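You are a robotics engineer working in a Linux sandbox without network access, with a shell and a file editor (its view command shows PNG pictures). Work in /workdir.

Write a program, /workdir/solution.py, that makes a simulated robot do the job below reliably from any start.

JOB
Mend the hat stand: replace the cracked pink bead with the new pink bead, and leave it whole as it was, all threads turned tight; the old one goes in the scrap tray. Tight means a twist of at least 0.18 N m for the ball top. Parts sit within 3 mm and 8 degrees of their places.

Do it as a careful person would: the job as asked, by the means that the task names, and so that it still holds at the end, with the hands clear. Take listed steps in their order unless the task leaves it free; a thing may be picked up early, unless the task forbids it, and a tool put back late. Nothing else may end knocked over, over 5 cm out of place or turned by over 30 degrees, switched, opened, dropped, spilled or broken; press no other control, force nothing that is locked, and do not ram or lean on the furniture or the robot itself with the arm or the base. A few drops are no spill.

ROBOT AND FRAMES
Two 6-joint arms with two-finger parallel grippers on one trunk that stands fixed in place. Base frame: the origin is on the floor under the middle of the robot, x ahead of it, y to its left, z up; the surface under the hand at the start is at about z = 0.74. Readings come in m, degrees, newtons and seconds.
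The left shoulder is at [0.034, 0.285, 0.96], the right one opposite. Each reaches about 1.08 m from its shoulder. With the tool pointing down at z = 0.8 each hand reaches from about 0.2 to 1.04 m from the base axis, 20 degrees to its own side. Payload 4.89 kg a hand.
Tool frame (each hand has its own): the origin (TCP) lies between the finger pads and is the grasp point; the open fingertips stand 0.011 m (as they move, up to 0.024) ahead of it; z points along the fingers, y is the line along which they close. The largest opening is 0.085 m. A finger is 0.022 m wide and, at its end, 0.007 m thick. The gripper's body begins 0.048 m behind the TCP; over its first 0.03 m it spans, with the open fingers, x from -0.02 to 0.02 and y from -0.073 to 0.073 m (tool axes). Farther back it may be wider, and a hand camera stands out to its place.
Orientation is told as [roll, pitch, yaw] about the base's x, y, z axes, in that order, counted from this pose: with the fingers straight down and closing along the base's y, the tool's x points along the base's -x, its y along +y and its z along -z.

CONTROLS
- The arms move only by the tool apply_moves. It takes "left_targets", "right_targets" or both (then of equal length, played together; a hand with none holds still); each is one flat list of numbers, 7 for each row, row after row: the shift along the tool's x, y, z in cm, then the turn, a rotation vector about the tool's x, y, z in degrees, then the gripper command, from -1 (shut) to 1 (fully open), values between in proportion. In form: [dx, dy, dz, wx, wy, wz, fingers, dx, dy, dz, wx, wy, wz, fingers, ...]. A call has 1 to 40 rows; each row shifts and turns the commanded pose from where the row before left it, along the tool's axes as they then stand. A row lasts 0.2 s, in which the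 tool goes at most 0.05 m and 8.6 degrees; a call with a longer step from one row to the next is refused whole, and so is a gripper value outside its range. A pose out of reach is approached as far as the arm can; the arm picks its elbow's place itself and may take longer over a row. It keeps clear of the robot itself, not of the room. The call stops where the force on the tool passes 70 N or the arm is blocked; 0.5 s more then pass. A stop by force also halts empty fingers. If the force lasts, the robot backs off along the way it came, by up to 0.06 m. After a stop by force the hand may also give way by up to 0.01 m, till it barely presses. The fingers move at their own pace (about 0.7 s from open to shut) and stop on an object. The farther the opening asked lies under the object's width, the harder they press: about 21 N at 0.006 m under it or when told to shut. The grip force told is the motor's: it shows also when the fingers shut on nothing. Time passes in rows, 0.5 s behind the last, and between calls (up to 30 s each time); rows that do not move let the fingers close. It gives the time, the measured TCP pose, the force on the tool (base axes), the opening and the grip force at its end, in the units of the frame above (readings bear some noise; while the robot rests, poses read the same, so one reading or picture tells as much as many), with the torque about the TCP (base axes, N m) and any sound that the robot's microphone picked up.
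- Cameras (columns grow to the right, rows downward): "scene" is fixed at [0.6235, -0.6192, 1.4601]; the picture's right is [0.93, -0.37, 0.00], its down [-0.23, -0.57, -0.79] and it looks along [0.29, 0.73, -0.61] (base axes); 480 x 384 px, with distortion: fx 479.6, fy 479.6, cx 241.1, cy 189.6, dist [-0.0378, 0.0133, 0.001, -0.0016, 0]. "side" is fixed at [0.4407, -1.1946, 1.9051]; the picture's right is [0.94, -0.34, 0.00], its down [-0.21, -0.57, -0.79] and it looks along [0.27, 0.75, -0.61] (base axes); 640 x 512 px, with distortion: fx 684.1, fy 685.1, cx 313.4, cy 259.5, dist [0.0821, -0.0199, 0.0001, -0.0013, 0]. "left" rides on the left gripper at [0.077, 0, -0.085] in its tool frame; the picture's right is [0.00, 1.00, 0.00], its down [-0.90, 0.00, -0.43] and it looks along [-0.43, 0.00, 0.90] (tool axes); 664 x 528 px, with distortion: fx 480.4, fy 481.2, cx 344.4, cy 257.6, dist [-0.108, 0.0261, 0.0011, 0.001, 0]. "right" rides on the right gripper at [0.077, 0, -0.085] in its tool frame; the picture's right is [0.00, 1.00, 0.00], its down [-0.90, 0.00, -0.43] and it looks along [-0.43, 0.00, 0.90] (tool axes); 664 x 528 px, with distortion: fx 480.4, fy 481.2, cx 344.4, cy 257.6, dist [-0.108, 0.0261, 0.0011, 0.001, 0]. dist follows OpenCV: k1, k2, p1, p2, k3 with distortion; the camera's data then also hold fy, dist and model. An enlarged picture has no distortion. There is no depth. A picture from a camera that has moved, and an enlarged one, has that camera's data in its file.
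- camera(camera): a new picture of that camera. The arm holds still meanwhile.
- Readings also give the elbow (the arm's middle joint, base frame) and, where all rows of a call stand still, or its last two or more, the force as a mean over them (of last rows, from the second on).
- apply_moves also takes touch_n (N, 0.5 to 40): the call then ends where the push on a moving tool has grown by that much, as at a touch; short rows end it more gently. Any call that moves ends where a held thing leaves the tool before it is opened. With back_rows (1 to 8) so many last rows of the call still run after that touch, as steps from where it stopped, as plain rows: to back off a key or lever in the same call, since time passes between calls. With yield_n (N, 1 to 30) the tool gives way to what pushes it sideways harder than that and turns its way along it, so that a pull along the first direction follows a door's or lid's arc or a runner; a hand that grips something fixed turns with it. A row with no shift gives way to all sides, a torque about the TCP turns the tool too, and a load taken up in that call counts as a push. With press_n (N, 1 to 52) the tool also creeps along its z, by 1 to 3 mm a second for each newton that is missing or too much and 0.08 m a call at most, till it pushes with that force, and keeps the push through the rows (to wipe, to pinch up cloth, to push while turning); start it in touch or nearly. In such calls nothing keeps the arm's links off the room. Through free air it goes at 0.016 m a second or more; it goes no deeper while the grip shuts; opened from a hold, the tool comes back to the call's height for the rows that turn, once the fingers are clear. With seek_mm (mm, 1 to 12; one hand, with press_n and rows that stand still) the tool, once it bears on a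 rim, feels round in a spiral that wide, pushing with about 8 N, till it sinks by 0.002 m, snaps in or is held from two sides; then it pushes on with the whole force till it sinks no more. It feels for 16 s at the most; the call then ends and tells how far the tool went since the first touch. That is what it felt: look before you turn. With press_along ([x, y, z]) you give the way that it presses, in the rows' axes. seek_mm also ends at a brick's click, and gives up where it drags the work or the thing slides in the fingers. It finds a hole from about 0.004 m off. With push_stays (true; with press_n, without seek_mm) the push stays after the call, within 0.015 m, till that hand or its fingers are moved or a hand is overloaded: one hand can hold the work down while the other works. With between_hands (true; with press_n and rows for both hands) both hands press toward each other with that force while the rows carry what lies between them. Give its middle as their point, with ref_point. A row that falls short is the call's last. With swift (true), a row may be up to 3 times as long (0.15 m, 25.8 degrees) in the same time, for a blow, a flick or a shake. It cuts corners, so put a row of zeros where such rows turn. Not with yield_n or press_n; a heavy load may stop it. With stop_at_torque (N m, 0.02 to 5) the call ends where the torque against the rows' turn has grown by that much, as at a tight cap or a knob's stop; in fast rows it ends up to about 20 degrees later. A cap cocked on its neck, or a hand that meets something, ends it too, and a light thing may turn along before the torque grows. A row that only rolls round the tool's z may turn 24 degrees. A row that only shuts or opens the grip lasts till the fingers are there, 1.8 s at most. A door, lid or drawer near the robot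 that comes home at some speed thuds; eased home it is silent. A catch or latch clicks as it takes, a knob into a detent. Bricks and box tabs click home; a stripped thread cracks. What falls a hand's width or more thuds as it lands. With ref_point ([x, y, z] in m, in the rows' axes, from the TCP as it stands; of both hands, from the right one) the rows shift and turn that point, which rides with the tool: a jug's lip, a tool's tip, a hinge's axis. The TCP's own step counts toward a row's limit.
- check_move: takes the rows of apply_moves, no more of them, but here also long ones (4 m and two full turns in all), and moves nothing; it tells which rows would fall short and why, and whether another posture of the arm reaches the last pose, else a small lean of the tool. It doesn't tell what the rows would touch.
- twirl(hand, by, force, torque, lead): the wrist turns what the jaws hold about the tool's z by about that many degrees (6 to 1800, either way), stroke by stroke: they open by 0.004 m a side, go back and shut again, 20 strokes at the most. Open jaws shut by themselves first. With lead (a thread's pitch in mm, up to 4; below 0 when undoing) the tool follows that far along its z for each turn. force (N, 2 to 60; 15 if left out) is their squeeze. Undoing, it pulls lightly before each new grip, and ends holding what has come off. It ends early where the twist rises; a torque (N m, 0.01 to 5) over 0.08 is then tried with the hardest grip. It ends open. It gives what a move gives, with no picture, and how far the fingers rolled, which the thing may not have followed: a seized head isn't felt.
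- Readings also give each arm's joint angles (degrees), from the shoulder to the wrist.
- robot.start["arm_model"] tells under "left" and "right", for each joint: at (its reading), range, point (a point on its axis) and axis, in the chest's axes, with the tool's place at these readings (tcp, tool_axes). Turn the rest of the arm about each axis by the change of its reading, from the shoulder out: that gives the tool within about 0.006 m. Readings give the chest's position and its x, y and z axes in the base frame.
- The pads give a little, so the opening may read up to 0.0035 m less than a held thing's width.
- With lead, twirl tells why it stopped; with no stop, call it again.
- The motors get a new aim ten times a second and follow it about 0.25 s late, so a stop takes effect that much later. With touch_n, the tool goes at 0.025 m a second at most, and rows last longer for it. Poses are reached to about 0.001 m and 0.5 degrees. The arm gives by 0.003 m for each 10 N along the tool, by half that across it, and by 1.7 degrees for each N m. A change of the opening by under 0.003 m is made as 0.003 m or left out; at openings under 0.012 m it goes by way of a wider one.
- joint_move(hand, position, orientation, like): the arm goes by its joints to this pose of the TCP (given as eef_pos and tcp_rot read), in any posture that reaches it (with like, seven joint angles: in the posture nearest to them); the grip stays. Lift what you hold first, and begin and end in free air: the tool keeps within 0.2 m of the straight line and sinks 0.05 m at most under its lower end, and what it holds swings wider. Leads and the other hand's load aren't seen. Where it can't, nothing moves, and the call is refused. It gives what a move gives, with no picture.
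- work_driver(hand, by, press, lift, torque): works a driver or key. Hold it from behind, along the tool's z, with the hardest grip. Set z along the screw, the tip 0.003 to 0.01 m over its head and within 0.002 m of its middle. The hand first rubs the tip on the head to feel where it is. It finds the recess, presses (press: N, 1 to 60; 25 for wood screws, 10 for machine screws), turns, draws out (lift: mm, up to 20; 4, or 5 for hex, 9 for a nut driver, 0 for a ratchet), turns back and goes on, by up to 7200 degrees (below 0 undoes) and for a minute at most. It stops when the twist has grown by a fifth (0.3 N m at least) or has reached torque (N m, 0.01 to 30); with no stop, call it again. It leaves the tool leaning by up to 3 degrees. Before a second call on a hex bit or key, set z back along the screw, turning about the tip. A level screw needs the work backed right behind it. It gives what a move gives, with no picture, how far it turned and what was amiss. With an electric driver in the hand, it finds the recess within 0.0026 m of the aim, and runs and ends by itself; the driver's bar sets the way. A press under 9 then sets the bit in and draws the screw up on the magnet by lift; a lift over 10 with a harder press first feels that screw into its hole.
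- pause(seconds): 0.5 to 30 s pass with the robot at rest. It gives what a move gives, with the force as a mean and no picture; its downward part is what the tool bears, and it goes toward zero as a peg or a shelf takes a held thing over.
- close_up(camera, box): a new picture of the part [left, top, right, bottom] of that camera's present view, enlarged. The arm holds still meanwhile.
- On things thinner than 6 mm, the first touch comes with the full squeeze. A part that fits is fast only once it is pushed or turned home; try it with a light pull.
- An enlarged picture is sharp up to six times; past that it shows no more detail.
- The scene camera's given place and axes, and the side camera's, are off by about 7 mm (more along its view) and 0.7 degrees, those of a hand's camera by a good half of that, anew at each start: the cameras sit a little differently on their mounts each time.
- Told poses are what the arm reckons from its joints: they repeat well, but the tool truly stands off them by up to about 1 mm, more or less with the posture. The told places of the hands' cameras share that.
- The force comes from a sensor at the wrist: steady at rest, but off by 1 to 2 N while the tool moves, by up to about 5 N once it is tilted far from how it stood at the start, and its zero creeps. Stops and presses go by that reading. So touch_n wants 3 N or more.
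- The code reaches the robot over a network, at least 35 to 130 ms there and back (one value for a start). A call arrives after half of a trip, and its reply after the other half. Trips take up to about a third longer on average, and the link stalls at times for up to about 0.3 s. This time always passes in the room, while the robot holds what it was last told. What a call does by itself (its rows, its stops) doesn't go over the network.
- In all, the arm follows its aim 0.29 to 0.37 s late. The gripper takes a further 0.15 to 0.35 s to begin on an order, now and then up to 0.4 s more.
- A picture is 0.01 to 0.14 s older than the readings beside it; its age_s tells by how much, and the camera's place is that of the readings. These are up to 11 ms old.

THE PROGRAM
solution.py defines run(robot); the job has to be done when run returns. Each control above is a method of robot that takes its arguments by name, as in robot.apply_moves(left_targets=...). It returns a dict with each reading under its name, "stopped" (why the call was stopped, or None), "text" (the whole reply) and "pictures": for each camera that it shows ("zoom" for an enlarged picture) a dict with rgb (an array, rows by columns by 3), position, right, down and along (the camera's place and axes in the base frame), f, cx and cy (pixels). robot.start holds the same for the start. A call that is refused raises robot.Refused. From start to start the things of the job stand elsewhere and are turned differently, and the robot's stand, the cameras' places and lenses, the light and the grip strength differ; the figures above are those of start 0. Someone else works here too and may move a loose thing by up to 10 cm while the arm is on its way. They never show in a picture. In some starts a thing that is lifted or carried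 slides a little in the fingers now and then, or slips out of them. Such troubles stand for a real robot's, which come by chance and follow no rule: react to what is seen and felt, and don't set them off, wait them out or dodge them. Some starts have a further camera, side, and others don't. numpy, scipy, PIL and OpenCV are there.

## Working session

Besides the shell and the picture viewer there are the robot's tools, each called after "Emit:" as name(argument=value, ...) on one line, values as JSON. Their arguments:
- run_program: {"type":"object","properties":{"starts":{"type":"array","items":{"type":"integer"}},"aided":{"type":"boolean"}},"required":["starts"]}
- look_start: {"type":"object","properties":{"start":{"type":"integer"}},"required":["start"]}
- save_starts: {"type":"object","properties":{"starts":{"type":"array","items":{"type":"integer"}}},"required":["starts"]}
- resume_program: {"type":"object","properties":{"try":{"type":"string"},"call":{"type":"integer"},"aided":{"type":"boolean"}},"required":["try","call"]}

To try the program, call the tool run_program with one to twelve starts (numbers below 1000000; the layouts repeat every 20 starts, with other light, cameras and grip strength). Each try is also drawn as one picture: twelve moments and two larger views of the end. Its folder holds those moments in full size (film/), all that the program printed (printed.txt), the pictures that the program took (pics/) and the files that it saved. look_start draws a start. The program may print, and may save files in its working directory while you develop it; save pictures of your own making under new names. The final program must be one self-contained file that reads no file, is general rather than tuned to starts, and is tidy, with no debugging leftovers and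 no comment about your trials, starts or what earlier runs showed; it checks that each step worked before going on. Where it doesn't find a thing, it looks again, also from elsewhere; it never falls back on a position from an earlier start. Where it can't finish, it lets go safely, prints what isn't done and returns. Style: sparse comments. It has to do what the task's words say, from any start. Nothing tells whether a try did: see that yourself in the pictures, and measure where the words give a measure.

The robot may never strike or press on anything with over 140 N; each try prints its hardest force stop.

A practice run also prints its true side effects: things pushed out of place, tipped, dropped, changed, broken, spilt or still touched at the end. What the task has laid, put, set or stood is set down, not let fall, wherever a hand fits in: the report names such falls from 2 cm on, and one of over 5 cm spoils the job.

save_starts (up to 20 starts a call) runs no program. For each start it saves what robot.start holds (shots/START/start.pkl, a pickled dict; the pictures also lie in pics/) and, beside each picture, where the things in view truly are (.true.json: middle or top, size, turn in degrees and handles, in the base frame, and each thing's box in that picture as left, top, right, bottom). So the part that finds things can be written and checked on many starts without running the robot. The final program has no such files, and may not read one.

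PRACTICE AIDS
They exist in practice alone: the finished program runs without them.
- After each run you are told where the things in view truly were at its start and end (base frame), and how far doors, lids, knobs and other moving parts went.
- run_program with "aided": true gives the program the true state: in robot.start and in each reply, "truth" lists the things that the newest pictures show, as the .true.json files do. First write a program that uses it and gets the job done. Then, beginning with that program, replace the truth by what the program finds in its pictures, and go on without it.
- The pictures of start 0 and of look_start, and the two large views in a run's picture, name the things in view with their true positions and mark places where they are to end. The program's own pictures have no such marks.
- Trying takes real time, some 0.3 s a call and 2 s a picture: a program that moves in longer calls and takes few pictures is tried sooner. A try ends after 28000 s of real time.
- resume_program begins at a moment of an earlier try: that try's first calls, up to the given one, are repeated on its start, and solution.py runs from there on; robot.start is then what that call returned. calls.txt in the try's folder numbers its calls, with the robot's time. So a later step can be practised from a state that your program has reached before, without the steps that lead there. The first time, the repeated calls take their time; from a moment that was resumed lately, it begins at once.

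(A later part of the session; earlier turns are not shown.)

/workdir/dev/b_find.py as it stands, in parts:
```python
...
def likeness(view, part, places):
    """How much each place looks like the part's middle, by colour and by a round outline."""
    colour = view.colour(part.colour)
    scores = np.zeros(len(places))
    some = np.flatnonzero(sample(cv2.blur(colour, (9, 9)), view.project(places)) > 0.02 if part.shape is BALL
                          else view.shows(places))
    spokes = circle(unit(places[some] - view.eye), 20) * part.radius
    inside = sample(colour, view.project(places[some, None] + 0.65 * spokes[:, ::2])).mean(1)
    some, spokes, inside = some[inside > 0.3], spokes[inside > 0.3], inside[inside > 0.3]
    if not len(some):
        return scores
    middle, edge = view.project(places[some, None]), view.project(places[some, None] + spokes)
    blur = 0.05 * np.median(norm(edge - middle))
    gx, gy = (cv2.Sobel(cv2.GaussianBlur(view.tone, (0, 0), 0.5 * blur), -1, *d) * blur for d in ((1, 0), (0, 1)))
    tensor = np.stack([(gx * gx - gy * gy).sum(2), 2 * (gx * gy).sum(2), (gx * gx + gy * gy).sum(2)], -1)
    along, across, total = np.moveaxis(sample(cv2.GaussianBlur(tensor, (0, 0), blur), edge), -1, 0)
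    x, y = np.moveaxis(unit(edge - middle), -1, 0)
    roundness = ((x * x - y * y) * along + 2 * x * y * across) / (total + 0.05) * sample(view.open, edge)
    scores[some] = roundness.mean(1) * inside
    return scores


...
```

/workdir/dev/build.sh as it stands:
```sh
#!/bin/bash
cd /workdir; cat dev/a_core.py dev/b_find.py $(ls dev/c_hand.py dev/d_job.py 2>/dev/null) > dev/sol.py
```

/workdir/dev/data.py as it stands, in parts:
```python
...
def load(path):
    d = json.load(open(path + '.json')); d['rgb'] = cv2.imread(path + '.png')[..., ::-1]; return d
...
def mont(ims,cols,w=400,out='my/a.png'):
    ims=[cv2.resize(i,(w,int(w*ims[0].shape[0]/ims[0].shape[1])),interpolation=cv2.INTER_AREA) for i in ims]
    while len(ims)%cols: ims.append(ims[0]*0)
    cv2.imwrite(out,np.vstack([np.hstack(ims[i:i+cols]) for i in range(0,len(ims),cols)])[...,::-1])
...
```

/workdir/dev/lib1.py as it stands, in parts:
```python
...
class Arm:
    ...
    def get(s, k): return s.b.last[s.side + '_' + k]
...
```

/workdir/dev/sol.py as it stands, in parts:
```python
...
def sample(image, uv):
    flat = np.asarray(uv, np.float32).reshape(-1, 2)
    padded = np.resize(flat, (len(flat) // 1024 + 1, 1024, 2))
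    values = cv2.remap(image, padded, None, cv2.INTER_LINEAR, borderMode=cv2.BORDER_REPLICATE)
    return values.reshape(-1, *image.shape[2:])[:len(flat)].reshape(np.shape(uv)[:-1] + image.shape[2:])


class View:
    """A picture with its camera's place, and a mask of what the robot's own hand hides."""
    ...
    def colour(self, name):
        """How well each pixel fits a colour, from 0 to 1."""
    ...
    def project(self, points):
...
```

```bash
cd /workdir && cat dev/p5.py && cat dev/p6.py && cat dev/t_surv.py dev/t_board.py
```

```text
TH=('ball top','hat stand foot')
BZ=0.749
def az_of(side,p): return posture(side,np.array(p),rot())[2]
def rho(side,p): return np.hypot(p[0]-0.06,p[1]-(0.42 if side=='left' else -0.42))
def settle(a,p,yaw=None,pitch=None):
    yaw=a.yaw if yaw is None else yaw
    for i in range(4):
        a.go(p,yaw,pitch,tail=2)
        if np.linalg.norm(a.p-p)<0.00025: break
def turn(a,deg,dz=0,tail=2,rate=None,**kw):
    tilted=abs(a.get('tcp_rot')[1])>2
    n=int(np.ceil(abs(deg)/(rate or (8 if tilted else 24)))); ax=a.R.T@UP if tilted else np.array([0,0,-1.0])
    return a.send([[*(ax*dz*100/n),*(ax*deg/n),a.g]]*n+[[0]*6+[a.g]]*tail,**kw)
def fresh(b,n,a=None):
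    for c in ([a.side] if a else [])+['scene','side','left','right']:
        b.truth.pop(n,None); b.cam(c)
        if n in b.truth: return b.T(n)
    raise Exception('lost '+n)
def inhand(b,a,n,tag):
    p=fresh(b,n,a); print(f"<{tag}> t={b.last['clock']} {n} inhand", np.round(a.R.T@(p-a.p)*1000,1), 'tilt',b.truth[n]['tilt'],'w',a.get('width'), 'at',p, [l for l in b.last['text'].split('\n') if not l.startswith(('left','right','chest','clock'))])
    if np.linalg.norm(p-a.p)>0.03:
        for i in range(3):
            b.note(b.r.pause(seconds=2)); print('   dropped',fresh(b,n),b.truth[n])
        raise SystemExit
def home(a): 
    s=1 if a.side=='left' else -1
    p=a.p; a.go([p[0]-0.05,p[1],max(p[2],0.99)]); a.go([0.55,0.38*s,1.08],0,0,w=0.085)
def spot(b,a,taken):
    c=b.T('hat stand foot'); best=None
    for dx in np.arange(-0.06,0.07,0.02):
        for dy in np.arange(-0.4,0.41,0.02):
            p=np.array([c[0]+dx,c[1]+dy,BZ])
            cl=min([np.linalg.norm((p-q)[:2])-r for q,r in taken]+[0.11])
            if rho(a.side,p)>0.88: continue
            s=cl-0.1*abs(dy)-0.1*abs(dx)
            if best is None or s>best[0]: best=(s,p)
    return best[1]
def upyaw(a,p):
    az=az_of(a.side,p); return az+(160 if a.side=='left' else -160)
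def pick_bead(b,a,n,P=35):
    for i in range(3):
        p=fresh(b,n); yaw=upyaw(a,p); z=rot(yaw,P)[:,2]
        a.go([*a.p[:2],max(a.p[2],0.99)]); a.go([*(p-z*0.09)[:2],0.99],yaw,P,w=0.07); a.go(p-z*0.09,tail=2)
        if np.linalg.norm(fresh(b,n,a)-p)>0.003: print('MOVED',n,p,b.T(n)); continue
        a.go(p-z*0.006,step=0.02); settle(a,p-z*0.006,yaw,P)
        if np.linalg.norm(fresh(b,n,a)-p)>0.003: print('MOVED late',n,p,b.T(n)); continue
        break
    a.grip(0); inhand(b,a,n,'grip')
    a.go([*a.p[:2],0.955],step=0.01); inhand(b,a,n,'lift')
def put(b,a,n,p,h,yaw,P):
    off=a.p-b.T(n); d=yaw-a.yaw; off=Rot.from_euler('z',d,degrees=True).apply(off)
    a.go([*(p+off)[:2],a.p[2]],yaw,P,step=0.03); inhand(b,a,n,'carried')
    off=a.p-b.T(n)
    a.go(p+off+UP*(h+0.008),step=0.03); inhand(b,a,n,'low'); a.go(a.p-UP*0.02,step=0.002,touch_n=4); a.say('touch'); a.grip(0.075); a.go(a.p-a.R[:,2]*0.07); print('put',n,fresh(b,n,a),b.truth[n]['tilt'])
def thread(b,a,n,zc):
    c=fresh(b,'hat stand foot'); yaw=upyaw(a,c)
    off=Rot.from_euler('z',yaw-a.yaw,degrees=True).apply(a.p-b.T(n))
    a.go(np.array([c[0],c[1],0.949])+off,yaw,35,step=0.03); inhand(b,a,n,'carried'); c=fresh(b,'hat stand foot',a)
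    off=a.p-b.T(n); settle(a,np.array([c[0],c[1],0.945])+off,yaw,35)
    a.go(np.array([c[0],c[1],zc-0.003])+off,step=0.003,touch_n=9); a.say('ins',(n,'hat stand foot')); inhand(b,a,n,'in')
    a.grip(0.075); a.go(a.p-a.R[:,2]*0.08,step=0.02); print('on',n,fresh(b,n,a),b.truth[n]['tilt'])
def run(robot):
    try: job(robot)
    except SystemExit: pass
def job(robot):
    b = Bot(robot)
    c=fresh(b,'ball top'); a=b.left if c[1]>0 else b.right; o=b.right if c[1]>0 else b.left
    home(o); c[2]=0.9345
    az=az_of(a.side,c); P=0; H=150
    if posture(a.side,c+UP*0.013,rot(az))[0]>0.807:
        H=60
        for P in range(-6,-40,-2):
            if max(posture(a.side,c+UP*0.013,rot(az+y,P))[0] for y in (-H,H))<0.805: break
    print('pitch',P,'reach',posture(a.side,c+UP*0.013,rot(az,P)))
    u=np.array([np.cos(np.radians(az)),np.sin(np.radians(az)),0])
    def approach():
        a.go([*(c-u*0.09)[:2],1.0],az,P,w=0.085); a.go(c-u*0.09); 
    for i in range(3):
        approach(); q=fresh(b,'ball top',a)
        if np.linalg.norm((q-c)[:2])<0.003: break
        print('MOVED stand',c,q); c[:2]=q[:2]; a.go(a.p+UP*0.07)
    print('truth in move', len(a.go(c,step=0.02).get('truth') or []), list(b.last['pictures']))
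    z=c[2]; tot=0
    for k in range(25):
        a.grip(0.066); turn(a,az-H-a.yaw,tail=0); settle(a,np.array([c[0],c[1],z]),pitch=P); a.grip(0)
        a.send([[*(a.R.T@UP*-(0.3 if k==0 else 0.1)),0,0,0,-1]]+[[0]*6+[-1]]*2)
        if k==0: a.say('pressed'); turn(a,30,rate=4,tail=0); a.send([[*(a.R.T@UP*0.2),0,0,0,-1]])
        d=2*H-(30 if k==0 else 0); tot+=2*H; z+=0.00125*2*H/360
        turn(a,d,0.00125*2*H/360,tail=3); f0=a.get('force')[2]
        if k%3==0 or tot>2000: b.cam('scene'); a.say(f'turned {tot}',TH)
        if tot>1750:
            z0=a.p[2]; a.send([[*(a.R.T@UP*0.22),0,0,0,-1]]+[[0]*6+[-1]]*3); print('   pull',tot,f0,a.get('force')[2],round(a.p[2]-z0,4))
            if a.p[2]-z0>0.0012 and a.get('force')[2]>f0-5: 
                if tot>=2350: break
            a.send([[*(a.R.T@UP*-0.12),0,0,0,-1]])
    a.go([*a.p[:2],0.951],step=0.003); inhand(b,a,'ball top','off'); a.go(a.p-u*0.03,az,P); inhand(b,a,'ball top','back')
    fresh(b,'scrap'); fresh(b,'pink bead')
    taken=[(b.T('hat stand foot'),0.06),(b.T('scrap'),0.07),(b.T('pink bead'),0.025)]
    s1=spot(b,a,taken); taken.append((s1,0.03)); s2=spot(b,a,taken); print('spots',s1,s2)
    put(b,a,'ball top',s1,0.026,az_of(a.side,s1),P)
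    pick_bead(b,a,'teal bead'); put(b,a,'teal bead',s2,0.018,upyaw(a,s2),35)
    cur=a
    def use(*ps):
        nonlocal cur
        n=min((b.left,b.right),key=lambda x:max(rho(x.side,p) for p in ps)-(0.08 if x is cur else 0))
        if n is not cur: home(cur)
        cur=n; return n
    h=use(c,fresh(b,'scrap')); pick_bead(b,h,'cracked pink bead'); t=fresh(b,'scrap'); put(b,h,'cracked pink bead',t,0.018,upyaw(h,t),35)
    h=use(c,fresh(b,'pink bead')); pick_bead(b,h,'pink bead'); thread(b,h,'pink bead',0.857)
    if cur is not a: home(cur)
    pick_bead(b,a,'teal bead'); thread(b,a,'teal bead',0.893)
    for i in range(3):
        p=fresh(b,'ball top'); p[2]=0.7735; a.go([*a.p[:2],0.99]); a.go([*(p-u*0.03)[:2],0.99],az_of(a.side,p),P,w=0.085); a.go(p+UP*0.07)
        if np.linalg.norm((fresh(b,'ball top',a)-p)[:2])<0.003: break
        print('MOVED ball')
    a.go(p,step=0.02); settle(a,p,pitch=P); a.grip(0); inhand(b,a,'ball top','grip'); a.go([*(p-u*0.02)[:2],0.952],step=0.03); inhand(b,a,'ball top','lift')
    c=fresh(b,'hat stand foot'); c[2]=0.952
    a.go(c-u*0.03,az+H,P,step=0.03); inhand(b,a,'ball top','carried'); c[2]=0.949; settle(a,c,pitch=P); inhand(b,a,'ball top','over')
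    a.go(c-UP*0.012,step=0.001,touch_n=5); b.cam('scene'); a.say('sit',TH)
    z=a.p[2]; tot=0
    for k in range(30):
        a.send([[*(a.R.T@UP*-0.12),0,0,0,-1]]+[[0]*6+[-1]]*2)
        y0=a.yaw; rep=turn(a,-2*H,-0.00125*2*H/360,tail=3,stop_at_torque=0.1,rate=12 if P==0 else 8); tot+=y0-a.yaw
        if k%3==0 or rep['stopped']: b.cam('scene'); a.say(f'screwed {tot:.0f}',TH)
        if rep['stopped']: break
        z-=0.00125*2*H/360
        a.grip(0.066); turn(a,az+H-a.yaw,tail=0); settle(a,np.array([c[0],c[1],z]),pitch=P); a.grip(0)
    a.send([[*(a.R.T@UP*-0.4),0,0,0,-1]]+[[0]*6+[-1]]*3)
    for k in range(12):
        turn(a,-4,tail=4); b.cam('scene'); a.say('tight',TH)
        if a.get('torque')[2]>0.3: break
    a.grip(0.085); a.go(a.p-u*0.1); home(a)
def run(robot):
    b=Bot(robot); log=[]
    def shot(a,tag):
        pic=b.cam(a.side); log.append(dict(tag=tag,side=a.side,pic=pic,p=a.p,R=a.R,w=a.get('width'),truth=dict(b.truth)))
    for a,s in ((b.left,1),(b.right,-1)):
        a.go([0.6,0.2*s,1.1],0,-15); shot(a,'survey')
    c=b.T('ball top'); a,o,s=(b.left,b.right,1) if c[1]>0 else (b.right,b.left,-1)
    o.go([0.5,-0.4*s,1.1])
    az=posture(a.side,c,rot())[2]; u=np.array([np.cos(np.radians(az)),np.sin(np.radians(az)),0])
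    if np.hypot(c[0]-0.06,c[1]-0.42*s)<0.865:
        for d,yaw,pitch in ((0.16,0,-45),(0.09,0,-30),(0.065,0,0),(0.065,-90,0),(0.065,-165,0),(0.065,90,0),(0.065,165,0),(0.07,160,35),(0.15,160,35),(0.09,160,55)):
            a.go([*a.p[:2],max(a.p[2],1.005)])
            a.go(c-rot(az+yaw,pitch)[:,2]*d,az+yaw,pitch,tail=3); shot(a,'ball')
    pickle.dump(log,open('log.pkl','wb'))
from data import *
import time
ims=[]
for name,L in logs():
    T=dict(pickle.load(open('my/lay.pkl','rb'))[int(name[5:])%20],**L[-1]['truth']); g=lambda n:np.array(T[n]['centre'])
    for e in L[:2]:
        v=e['v']; fingermask(v,e['p'],e['R'],e['w']); t0=time.time(); im=v.rgb.astype(np.uint8).copy(); im[v.open==0]//=2
        mid=np.array([0.78,0,0.749]); r=find_stand(v,STACK,grid(mid,(0.28,0.55)),0.01); t1=time.time(); print(name,e['side'],end=' ')
        cover=[]
        if r: print('stand',(r[0]-[*g('ball top')[:2],0.749])*1000,round(r[1],2),end=' '); draw(v,stand_contour(v,r[0],STACK)[0],im=im); cover=[(r[0]+UP*h,p.radius) for p,h in STACK]
        P=grid(mid+UP*0.018,(0.28,0.55)); c=g('cracked pink bead'); P=P[norm(np.cross(unit(P-v.eye),c-v.eye))>0.03]
        r=find_part(v,NEW,P,cover); t2=time.time()
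        if r: print('new',(r[0]-g('pink bead'))*1000,r[1],round(r[2],2),end=' '); draw(v,NEW.contour(v,r[0],frame(r[1]))[0],im=im)
        r=find_tray(v,mid,(0.28,0.55)); t3=time.time()
        if r: print('tray',(r[0]-np.array(T['scrap']['top'])+UP*0.004)*1000,round((bearing(r[1][:,0])-T['scrap']['yaw']+90)%180-90),round(r[2],2),end=' '); draw(v,tray_contour(v,r[0],r[1])[0],im=im)
        print(np.diff([t0,t1,t2,t3])); ims.append(im)
mont(ims,6,330)
from data import *
ims=[]
for name,L in logs():
    T=L[-1]['truth']; foot=np.r_[T['ball top']['centre'][:2],0.749]
    P=grid(np.array([0.8,0,0.749]),(0.3,0.55),0.005); sh=(121,221)
    for e in L[:2]:
        v=e['v']; fingermask(v,e['p'],e['R'],e['w']); uv=v.project(P)
        hue=sample(cv2.GaussianBlur(v.red+0.6*v.blue,(0,0),2),uv); ok=v.shows(P)
        d=norm(P-foot); ref=np.median(hue[ok&(d>0.07)&(d<0.2)])
        im=np.clip(128+(hue-ref)*1000,0,255)*ok
        ims.append(cv2.applyColorMap(im.reshape(sh).astype(np.uint8),cv2.COLORMAP_JET)[...,::-1])
mont(ims,6,330)
```

View /workdir/start0/pics/000_scene.png

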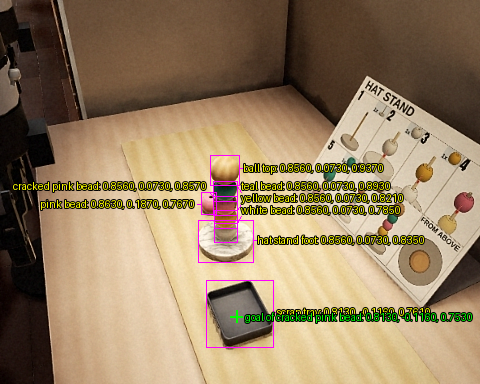

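```bash
cd /workdir && cat > dev/t_pink.py <<'EOF'
from data import *
ims=[]
for n in (190,196,219):
    pic=load(f'runs/006_start0/pics/{n:03d}_left'); v=View(pic)
    ims.append(v.rgb.astype(np.uint8))
for n in (190,196,219):
    pic=load(f'runs/006_start0/pics/{n:03d}_left'); v=View(pic)
    ims.append(cv2.applyColorMap(np.clip(128+(v.red+v.blue)*400,0,255).astype(np.uint8),cv2.COLORMAP_JET)[...,::-1])
for n in (190,196,219):
    pic=load(f'runs/006_start0/pics/{n:03d}_left'); v=View(pic)
    ims.append(np.repeat((v.colour('pink')*255).astype(np.uint8)[...,None],3,2))
mont(ims,3,400)
EOF
python dev/t_pink.py
```

```text
(no output)
```

View /workdir/my/a.png

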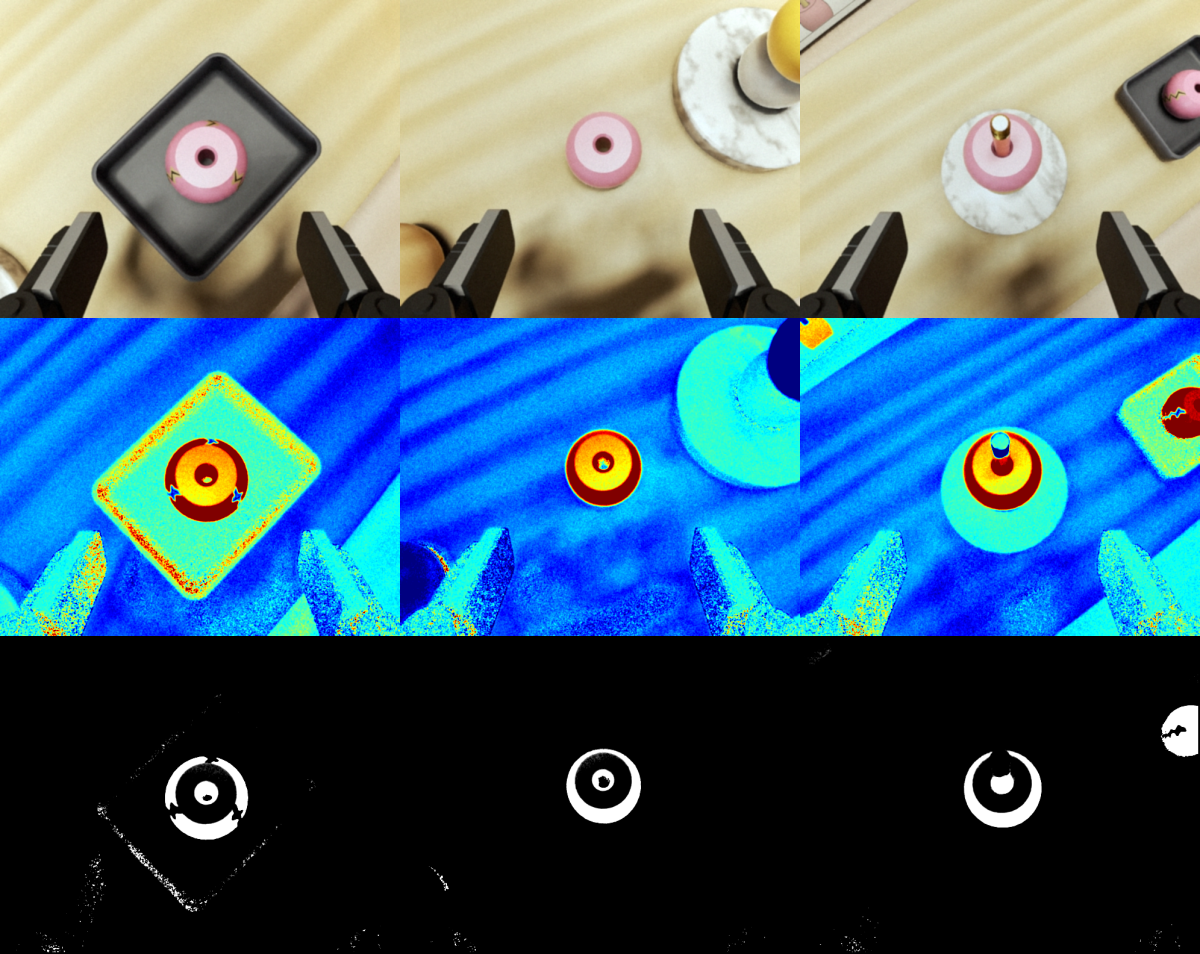

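```bash
cd /workdir && python - <<'EOF'
s=open('dev/b_find.py').read()
s=s.replace("""    inside = sample(colour, view.project(places[some, None] + 0.65 * spokes[:, ::2])).mean(1)
""","""    inside = np.maximum(*(sample(colour, view.project(places[some, None] + k * spokes[:, ::2]))
                          for k in (0.6, 0.83))).mean(1)
""")
open('dev/b_find.py','w').write(s)
EOF
dev/build.sh && python dev/t_close.py && python dev/t_surv.py
```

```text
126 held ball [-1.25  0.06 -0.89] t0.0 s0.70 [-1.   -0.07  4.84] t0.0 s0.44 [-0.94  0.08 -1.49] t0.0 s0.66
128 held ball [-1.09  0.07 -1.46] tnan s0.77 [-3.42  0.03  3.29] t0.0 s0.47 [-1.05  0.03 -1.5 ] t0.0 s0.77
132 held ball [-1.08  0.02 -1.5 ] t0.0 s0.84 [-3.7  -0.07  3.79] t0.0 s0.50 [-1.07  0.02 -1.52] t0.0 s0.84
134 held ball [-0.99 -0.04 -1.32] t0.0 s0.86 [-3.6  -0.22  3.83] t0.0 s0.38 [-0.98 -0.04 -1.35] t0.0 s0.89
261 held ball [ 0.55  0.03 -1.43] t0.0 s0.78 [-1.31 -0.1   2.53] tnan s0.49 [ 0.58  0.02 -1.49] t0.0 s0.82
264 held ball [ 0.39  0.05 -1.48] t0.0 s0.82 [-1.65 -0.1   2.68] t0.0 s0.53 [ 0.42  0.06 -1.54] t0.0 s0.82
267 held ball [ 0.45 -0.04 -1.67] t0.0 s0.77 [-2.4  -0.39  3.57] t0.0 s0.54 [ 0.45 -0.03 -1.66] t0.0 s0.75
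155 held teal [0.92 0.05 5.61] t0.3 s0.91 [0.92 0.04 5.61] t0.3 s0.91 [0.92 0.04 5.6 ] t0.3 s0.91
160 held teal [0.93 0.1  5.37] t0.3 s0.86 [0.92 0.1  5.38] t0.3 s0.84 [0.93 0.1  5.37] t0.3 s0.86
179 held cracked [0.99 0.01 4.9 ] t0.2 s0.74 [0.98 0.01 4.91] t0.2 s0.74 [0.99 0.01 4.9 ] t0.2 s0.74
184 held cracked [1.12 0.19 4.98] t1.1 s0.86 [-1.04  0.48  9.27] t3.1 s0.37 [1.12 0.19 4.98] t1.1 s0.87
207 held new [-1.11 -0.03  6.25] t0.2 s0.87 [-1.11 -0.03  6.25] t0.2 s0.87 [-1.11 -0.03  6.25] t0.2 s0.87
235 held teal [-0.2   0.03  6.68] t0.5 s0.83 [-0.2   0.04  6.68] t0.5 s0.84 [-0.2   0.03  6.67] t0.5 s0.83
144 stand (array([-1.52, -1.28,  1.43]), np.float64(0.75))
170 stand (array([-1.5 , -1.21,  2.18]), np.float64(0.66))
207 stand (array([-0.25, -0.47,  2.54]), np.float64(0.83))
219 stand (array([-1.54, -1.18,  1.83]), np.float64(0.73))
249 stand (array([-1.38, -1.61,  0.98]), np.float64(0.76))
267 stand (array([-1.69, -1.8 ,  0.9 ]), np.float64(0.7))
139 loose ball score [0.91, 0.28, 0.25] (array([853.33, 331.42, 775.29]), array([ 0., -0.,  1.]), np.float64(0.92)) None
235 loose ball score [0.7, 0.29, 0.28] (array([855.52, 332.39, 777.42]), array([0., 0., 1.]), np.float64(0.98)) None
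254 loose ball score [0.91, 0.31, 0.26] (array([853.36, 331.49, 776.12]), array([-0., -0.,  1.]), np.float64(0.91)) None
190 loose cracked score [0.74, 0.14, 0.12] (array([ 809.78, -115.34,  772.91]), array([-0.,  0.,  1.]), np.float64(0.85)) 
196 loose new score [0.81, 0.1, 0.1] (array([861.86, 187.46, 769.29]), array([-0., -0.,  1.]), np.float64(0.94)) 
224 loose teal score [0.97, 0.12, 0.11] (array([855.11, 471.72, 768.87]), array([ 0., -0.,  1.]), np.float64(0.91)) 
196 loose ball score [0.35, 0.28, 0.24] None 
309 held ball [-0.22 -0.04  0.4 ] t0.0 s0.73 [-0.24 -0.02  0.44] t0.0 s0.77 [-0.21 -0.04  0.39] t0.0 s0.73
311 held ball [-0.3  -0.07  0.52] t0.0 s0.88 [-0.31 -0.07  0.52] t0.0 s0.88 [-0.29 -0.07  0.5 ] t0.0 s0.90
315 held ball [ 5.2   0.28 -0.13] t0.0 s0.41 [ 0.88 -0.02  9.49] t0.0 s0.81 [ 2.67  0.44 -7.59] t0.0 s0.35
317 held ball [ 2.66 -0.28 -1.28] t0.0 s0.18 [ 1.04 -0.01  9.33] t0.0 s0.89 [ 3.47  1.41 -5.92] t0.0 s0.30
433 held ball [ 0.34 -0.06 -1.55] t0.0 s0.77 [-2.97 -0.08  4.82] t0.0 s0.44 [ 0.35 -0.06 -1.56] t0.0 s0.77
435 held ball [ 0.14 -0.08 -1.35] t0.0 s0.79 [-2.29 -0.14  5.02] t0.0 s0.39 [ 0.15 -0.08 -1.37] t0.0 s0.79
321 loose ball score [0.89, 0.58, 0.29] (array([ 896.39, -284.91,  775.92]), array([ 0., -0.,  1.]), np.float64(0.92)) None
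426 loose ball score [0.93, 0.48, 0.28] (array([ 896.46, -284.81,  775.58]), array([-0., -0.,  1.]), np.float64(1.0)) None
438 loose ball score [0.45, 0.42, 0.41] None 
351 stand (array([0.25, 0.25, 1.95]), np.float64(0.8))
start21 left stand [ 1.15 -0.46 -0.01] 0.91 new [-1.14  1.31  3.46] [0. 0. 1.] 0.86 tray [ 0.36 -2.23 -0.54] 0 1.0 [1.84 0.35 0.05]
start21 right new [-3.72 -1.57  2.77] [ 0. -0.  1.] 0.87 tray [-2.19  0.37 -1.53] 0 1.0 [1.49 0.32 0.07]
start23 left new [-4.09 -1.52  2.84] [ 0. -0.  1.] 0.88 tray [-7.2   0.53  0.43] -1 1.0 [1.17 0.28 0.02]
start23 right stand [ 1.46 -0.54 -2.48] 0.9 tray [-4.94 -3.86  0.24] 1 0.92 [1.17 0.16 0.02]
start25 left stand [-0.37  1.22 -0.78] 0.92 new [-3.39  0.41  2.57] [-0. -0.  1.] 0.87 tray [-1.74 -0.42 -0.48] -1 0.96 [1.06 0.27 0.07]
start25 right tray [ 1.37 -1.31 -0.84] 0 0.98 [1.35 0.29 0.03]
start27 left new [-1.91 -0.5   3.04] [-0. -0.  1.] 0.87 [1.09 0.32 0.02]
start27 right stand [ 3.35 -0.56 -0.7 ] 0.91 tray [ 1.39 -2.88 -0.4 ] 0 0.92 [1.12 0.22 0.08]
start29 left new [-1.31  4.11  3.8 ] [0. 0. 1.] 0.84 [1.31 0.38 0.04]
start29 right stand [-0.02  0.67 -0.74] 0.87 new [-2.23 -1.19  3.21] [0. 0. 1.] 0.83 tray [-0.46 -0.39 -1.3 ] -1 0.98 [1.26 0.36 0.03]
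start30 left stand [-1.04 -1.03 -0.63] 0.92 new [-2.17 -1.32  0.75] [-0. -0.  1.] 0.84 [1.3  0.39 0.03]
start30 right stand [ 2.54 -1.64 -0.41] 0.93 new [-2.52 -9.07  0.83] [-0.85  0.46  0.25] 0.68 tray [ 0.69 -2.22 -0.89] 0 0.96 [1.33 0.42 0.04]
start32 left stand [-1.01 -1.3  -0.72] 0.92 new [-2.56 -1.44  3.12] [0. 0. 1.] 0.82 [1.07 0.24 0.01]
start32 right stand [ 3.13  0.99 -1.03] 0.9 tray [ 1.44  0.28 -0.65] 0 0.96 [1.16 0.35 0.02]
start34 left stand [ 3.22 -0.61 -0.62] 0.92 new [-1.82 -1.41  5.41] [-0. -0.  1.] 0.89 tray [ 0.9  -2.03 -0.9 ] 0 1.0 [1.43 0.25 0.05]
start34 right tray [-0.14  1.07 -0.9 ] 0 0.98 [1.48 0.35 0.09]
start35 left stand [ 1.49 -0.29 -0.08] 0.93 new [-0.56  0.14  3.09] [-0.  0.  1.] 0.87 [1.52 0.38 0.06]
start35 right new [-0.47 -2.95  1.27] [0. 0. 1.] 0.81 tray [-0.18 -1.41 -1.05] -1 1.0 [2.56 0.43 0.09]
start36 left stand [ 0.77  1.   -2.2 ] 0.89 new [-5.7   0.12  2.03] [-0. -0.  1.] 0.73 tray [-2.38 -0.3  -0.9 ] 0 1.0 [1.78 0.49 0.05]
start36 right tray [ 0.35 -0.14 -0.63] 0 0.98 [1.69 0.47 0.09]
start38 left stand [-2.25  0.74 -0.65] 0.86 new [-3.49 -0.78  2.57] [ 0. -0.  1.] 0.87 tray [-2.3  -1.2  -0.66] 0 0.98 [1.56 0.37 0.09]
start38 right tray [ 0.83 -2.59 -1.02] 0 1.0 [1.59 0.35 0.09]
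start39 left stand [ 0.15  0.59 -0.35] 0.9 new [-1.31  0.3   2.97] [0. 0. 1.] 0.82 [1.52 0.49 0.15]
start39 right tray [-2.29  0.93 -1.  ] 1 0.96 [1.88 0.55 0.15]/workdir/dev/t_close.py:10: RuntimeWarning: invalid value encountered in arccos
  c,a,s=fit_part([v],part,p+R@[0,0,arg]-UP*d,UP,(0.004,)*3,0.05 if part.shape is BEAD else 1e-4); out.append(f"{R.T@(c-p)*1000} t{np.degrees(np.arccos(a[2])):.1f} s{s:.2f}")
```

```bash
cd /workdir && python - <<'EOF'
import pickle,numpy as np
s=pickle.load(open('shots/0/start.pkl','rb'))
print([k for k in s]); 
am=s['arm_model']['left']; print(type(am)); print(am)
L=pickle.load(open('my/lay.pkl','rb'))
print(L[0].keys())
for k in range(20):
    T=L[k]; print(k,{n:(np.round(T[n].get('centre',T[n].get('top')),2).tolist(),T[n].get('yaw')) for n in T if n not in('white bead','yellow bead','teal bead','cracked pink bead','scrap tray','hat stand foot')})
print({n:L[0][n] for n in L[0] if 'bead' not in n})
EOF
```

```text
['stopped', 'text', 'clock', 'left_eef_pos', 'left_tcp_rot', 'left_force', 'left_torque', 'left_width', 'left_gripper_force', 'left_joint angles', 'left_elbow', 'right_eef_pos', 'right_tcp_rot', 'right_force', 'right_torque', 'right_width', 'right_gripper_force', 'right_joint angles', 'right_elbow', 'chest position', 'chest axes', 'pictures', 'arm_model']
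<class 'dict'>
{'at': [10.96, 1.67, 0.01, 96.66, 98.34, 90.02, 10.97], 'range': [[-170.0, 170.0], [-95.0, 112.0], [0.0, 0.0], [2.0, 164.0], [-66.0, 273.0], [-170.0, 170.0], [-175.0, 175.0]], 'point': [[0.06, 0.42, 0.0], [0.0338, 0.2845, 0.0], [0.0338, 0.2845, 0.0], [0.0709, 0.4108, 0.4248], [0.4516, 0.337, 0.368], [0.4275, 0.2124, 0.368], [0.5257, 0.1934, 0.268]], 'axis': [[0.0, 0.0, -1.0], [0.1901, 0.9818, 0.0], [0.0, 0.0, 0.0], [0.1901, 0.9818, 0.0], [-0.1901, -0.9818, 0.0], [0.9818, -0.1901, 0.0001], [-0.0002, -0.0003, 1.0]], 'slides': [False, False, False, False, False, False, False], 'tcp': [0.5257, 0.1934, 0.126], 'tool_axes': [[-1.0, -0.0002, -0.0002], [-0.0002, 1.0, 0.0003], [0.0002, 0.0003, -1.0]]}
dict_keys(['hat stand foot', 'white bead', 'yellow bead', 'pink bead', 'teal bead', 'ball top', 'cracked pink bead', 'scrap', 'scrap tray'])
0 {'pink bead': ([0.86, 0.19, 0.77], 68.0), 'ball top': ([0.86, 0.07, 0.94], -97.0), 'scrap': ([0.81, -0.12, 0.75], -90.0)}
1 {'pink bead': ([0.74, 0.05, 0.77], 178.0), 'ball top': ([0.87, 0.16, 0.94], -112.0), 'scrap': ([0.82, -0.08, 0.75], -87.0), 'mending board': ([0.89, 0.12, 0.74], -87.0), 'hat stand leaflet': ([1.2, 0.19, 0.87], -90.0)}
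2 {'pink bead': ([0.87, 0.12, 0.77], -156.0), 'ball top': ([0.86, -0.05, 0.94], -74.0), 'scrap': ([0.83, -0.21, 0.75], -84.0)}
3 {'pink bead': ([0.78, 0.16, 0.77], 150.0), 'ball top': ([0.9, -0.1, 0.94], -82.0), 'scrap': ([0.75, -0.0, 0.75], -178.0)}
4 {'pink bead': ([0.77, -0.12, 0.77], 58.0), 'ball top': ([0.89, -0.1, 0.94], -100.0), 'scrap': ([0.81, -0.3, 0.75], -92.0)}
5 {'pink bead': ([0.88, 0.24, 0.77], -150.0), 'ball top': ([0.84, 0.11, 0.94], -33.0), 'scrap': ([0.8, -0.07, 0.75], -91.0), 'mending board': ([0.89, 0.13, 0.74], -91.0), 'hat stand leaflet': ([1.23, 0.14, 0.87], -90.0)}
6 {'pink bead': ([0.86, 0.32, 0.77], -89.0), 'ball top': ([0.88, 0.09, 0.94], -102.0), 'scrap': ([0.82, -0.1, 0.75], -83.0)}
7 {'pink bead': ([0.76, 0.27, 0.77], -61.0), 'ball top': ([0.8, 0.04, 0.94], -79.0), 'scrap': ([0.77, -0.18, 0.75], -91.0), 'mending board': ([0.86, 0.02, 0.74], -91.0), 'hat stand leaflet': ([1.2, 0.13, 0.87], -88.0)}
8 {'pink bead': ([0.94, 0.24, 0.77], 67.0), 'ball top': ([0.85, 0.05, 0.94], -62.0), 'scrap': ([0.88, -0.18, 0.75], -89.0)}
9 {'pink bead': ([0.69, -0.0, 0.77], -25.0), 'ball top': ([0.82, 0.04, 0.94], -115.0), 'scrap': ([0.78, -0.19, 0.75], -88.0), 'mending board': ([0.85, 0.01, 0.74], -88.0), 'hat stand leaflet': ([1.16, 0.1, 0.87], -88.0)}
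10 {'pink bead': ([0.84, 0.15, 0.77], 23.0), 'ball top': ([0.79, -0.07, 0.94], -59.0), 'scrap': ([0.75, -0.22, 0.75], -94.0), 'mending board': ([0.85, -0.02, 0.74], -94.0), 'hat stand leaflet': ([1.18, 0.09, 0.87], -91.0)}
11 {'pink bead': ([0.87, 0.22, 0.77], 104.0), 'ball top': ([0.84, 0.05, 0.94], -75.0), 'scrap': ([0.88, -0.08, 0.75], -149.0)}
12 {'pink bead': ([0.76, 0.24, 0.77], 154.0), 'ball top': ([0.76, -0.0, 0.94], -53.0), 'scrap': ([0.75, -0.19, 0.75], -86.0), 'mending board': ([0.82, 0.02, 0.74], -86.0), 'hat stand leaflet': ([1.14, 0.08, 0.87], -89.0)}
13 {'pink bead': ([0.74, 0.22, 0.77], 21.0), 'ball top': ([0.85, 0.09, 0.94], -58.0), 'scrap': ([0.78, -0.08, 0.75], -94.0)}
14 {'pink bead': ([0.79, 0.25, 0.77], -176.0), 'ball top': ([0.88, 0.1, 0.94], -83.0), 'scrap': ([0.86, -0.06, 0.75], -94.0)}
15 {'pink bead': ([0.82, 0.1, 0.77], -145.0), 'ball top': ([0.81, -0.01, 0.94], -84.0), 'scrap': ([0.79, -0.16, 0.75], -87.0), 'mending board': ([0.86, 0.04, 0.74], -87.0)}
16 {'pink bead': ([0.99, 0.3, 0.77], 135.0), 'ball top': ([0.91, 0.19, 0.94], -102.0), 'scrap': ([0.86, -0.04, 0.75], -97.0)}
17 {'pink bead': ([0.84, 0.22, 0.77], -150.0), 'ball top': ([0.86, -0.06, 0.94], -90.0), 'scrap': ([0.86, -0.2, 0.75], -93.0)}
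18 {'pink bead': ([0.74, 0.3, 0.77], 1.0), 'ball top': ([0.78, 0.18, 0.94], -91.0), 'scrap': ([0.75, -0.09, 0.75], -84.0), 'mending board': ([0.81, 0.12, 0.74], -84.0), 'hat stand leaflet': ([1.16, 0.02, 0.87], -85.0)}
19 {'pink bead': ([0.7, 0.13, 0.77], -73.0), 'ball top': ([0.81, 0.08, 0.94], -101.0), 'scrap': ([0.76, -0.12, 0.75], -94.0), 'mending board': ([0.85, 0.07, 0.74], -94.0), 'hat stand leaflet': ([1.18, 0.1, 0.87], -92.0)}
{'hat stand foot': {'name': 'hat stand foot', 'centre': [0.856, 0.073, 0.835], 'size': [0.116, 0.116, 0.172], 'yaw': -97.0, 'tilt': 0, 'foot_top_z': [0.749, 0.921], 'box': [185, 379, 289, 466]}, 'ball top': {'name': 'ball top', 'centre': [0.856, 0.073, 0.937], 'size': [0.055, 0.055, 0.052], 'yaw': -97.0, 'tilt': 0, 'foot_top_z': [0.911, 0.962]}, 'scrap': {'name': 'scrap', 'top': [0.813, -0.116, 0.753], 'size': [0.104, 0.084], 'yaw': -90.0}, 'scrap tray': {'name': 'scrap tray', 'centre': [0.813, -0.116, 0.761], 'size': [0.11, 0.09, 0.025], 'yaw': -90.0, 'tilt': 0, 'foot_top_z': [0.749, 0.774], 'box': [5, 356, 108, 434]}}
```

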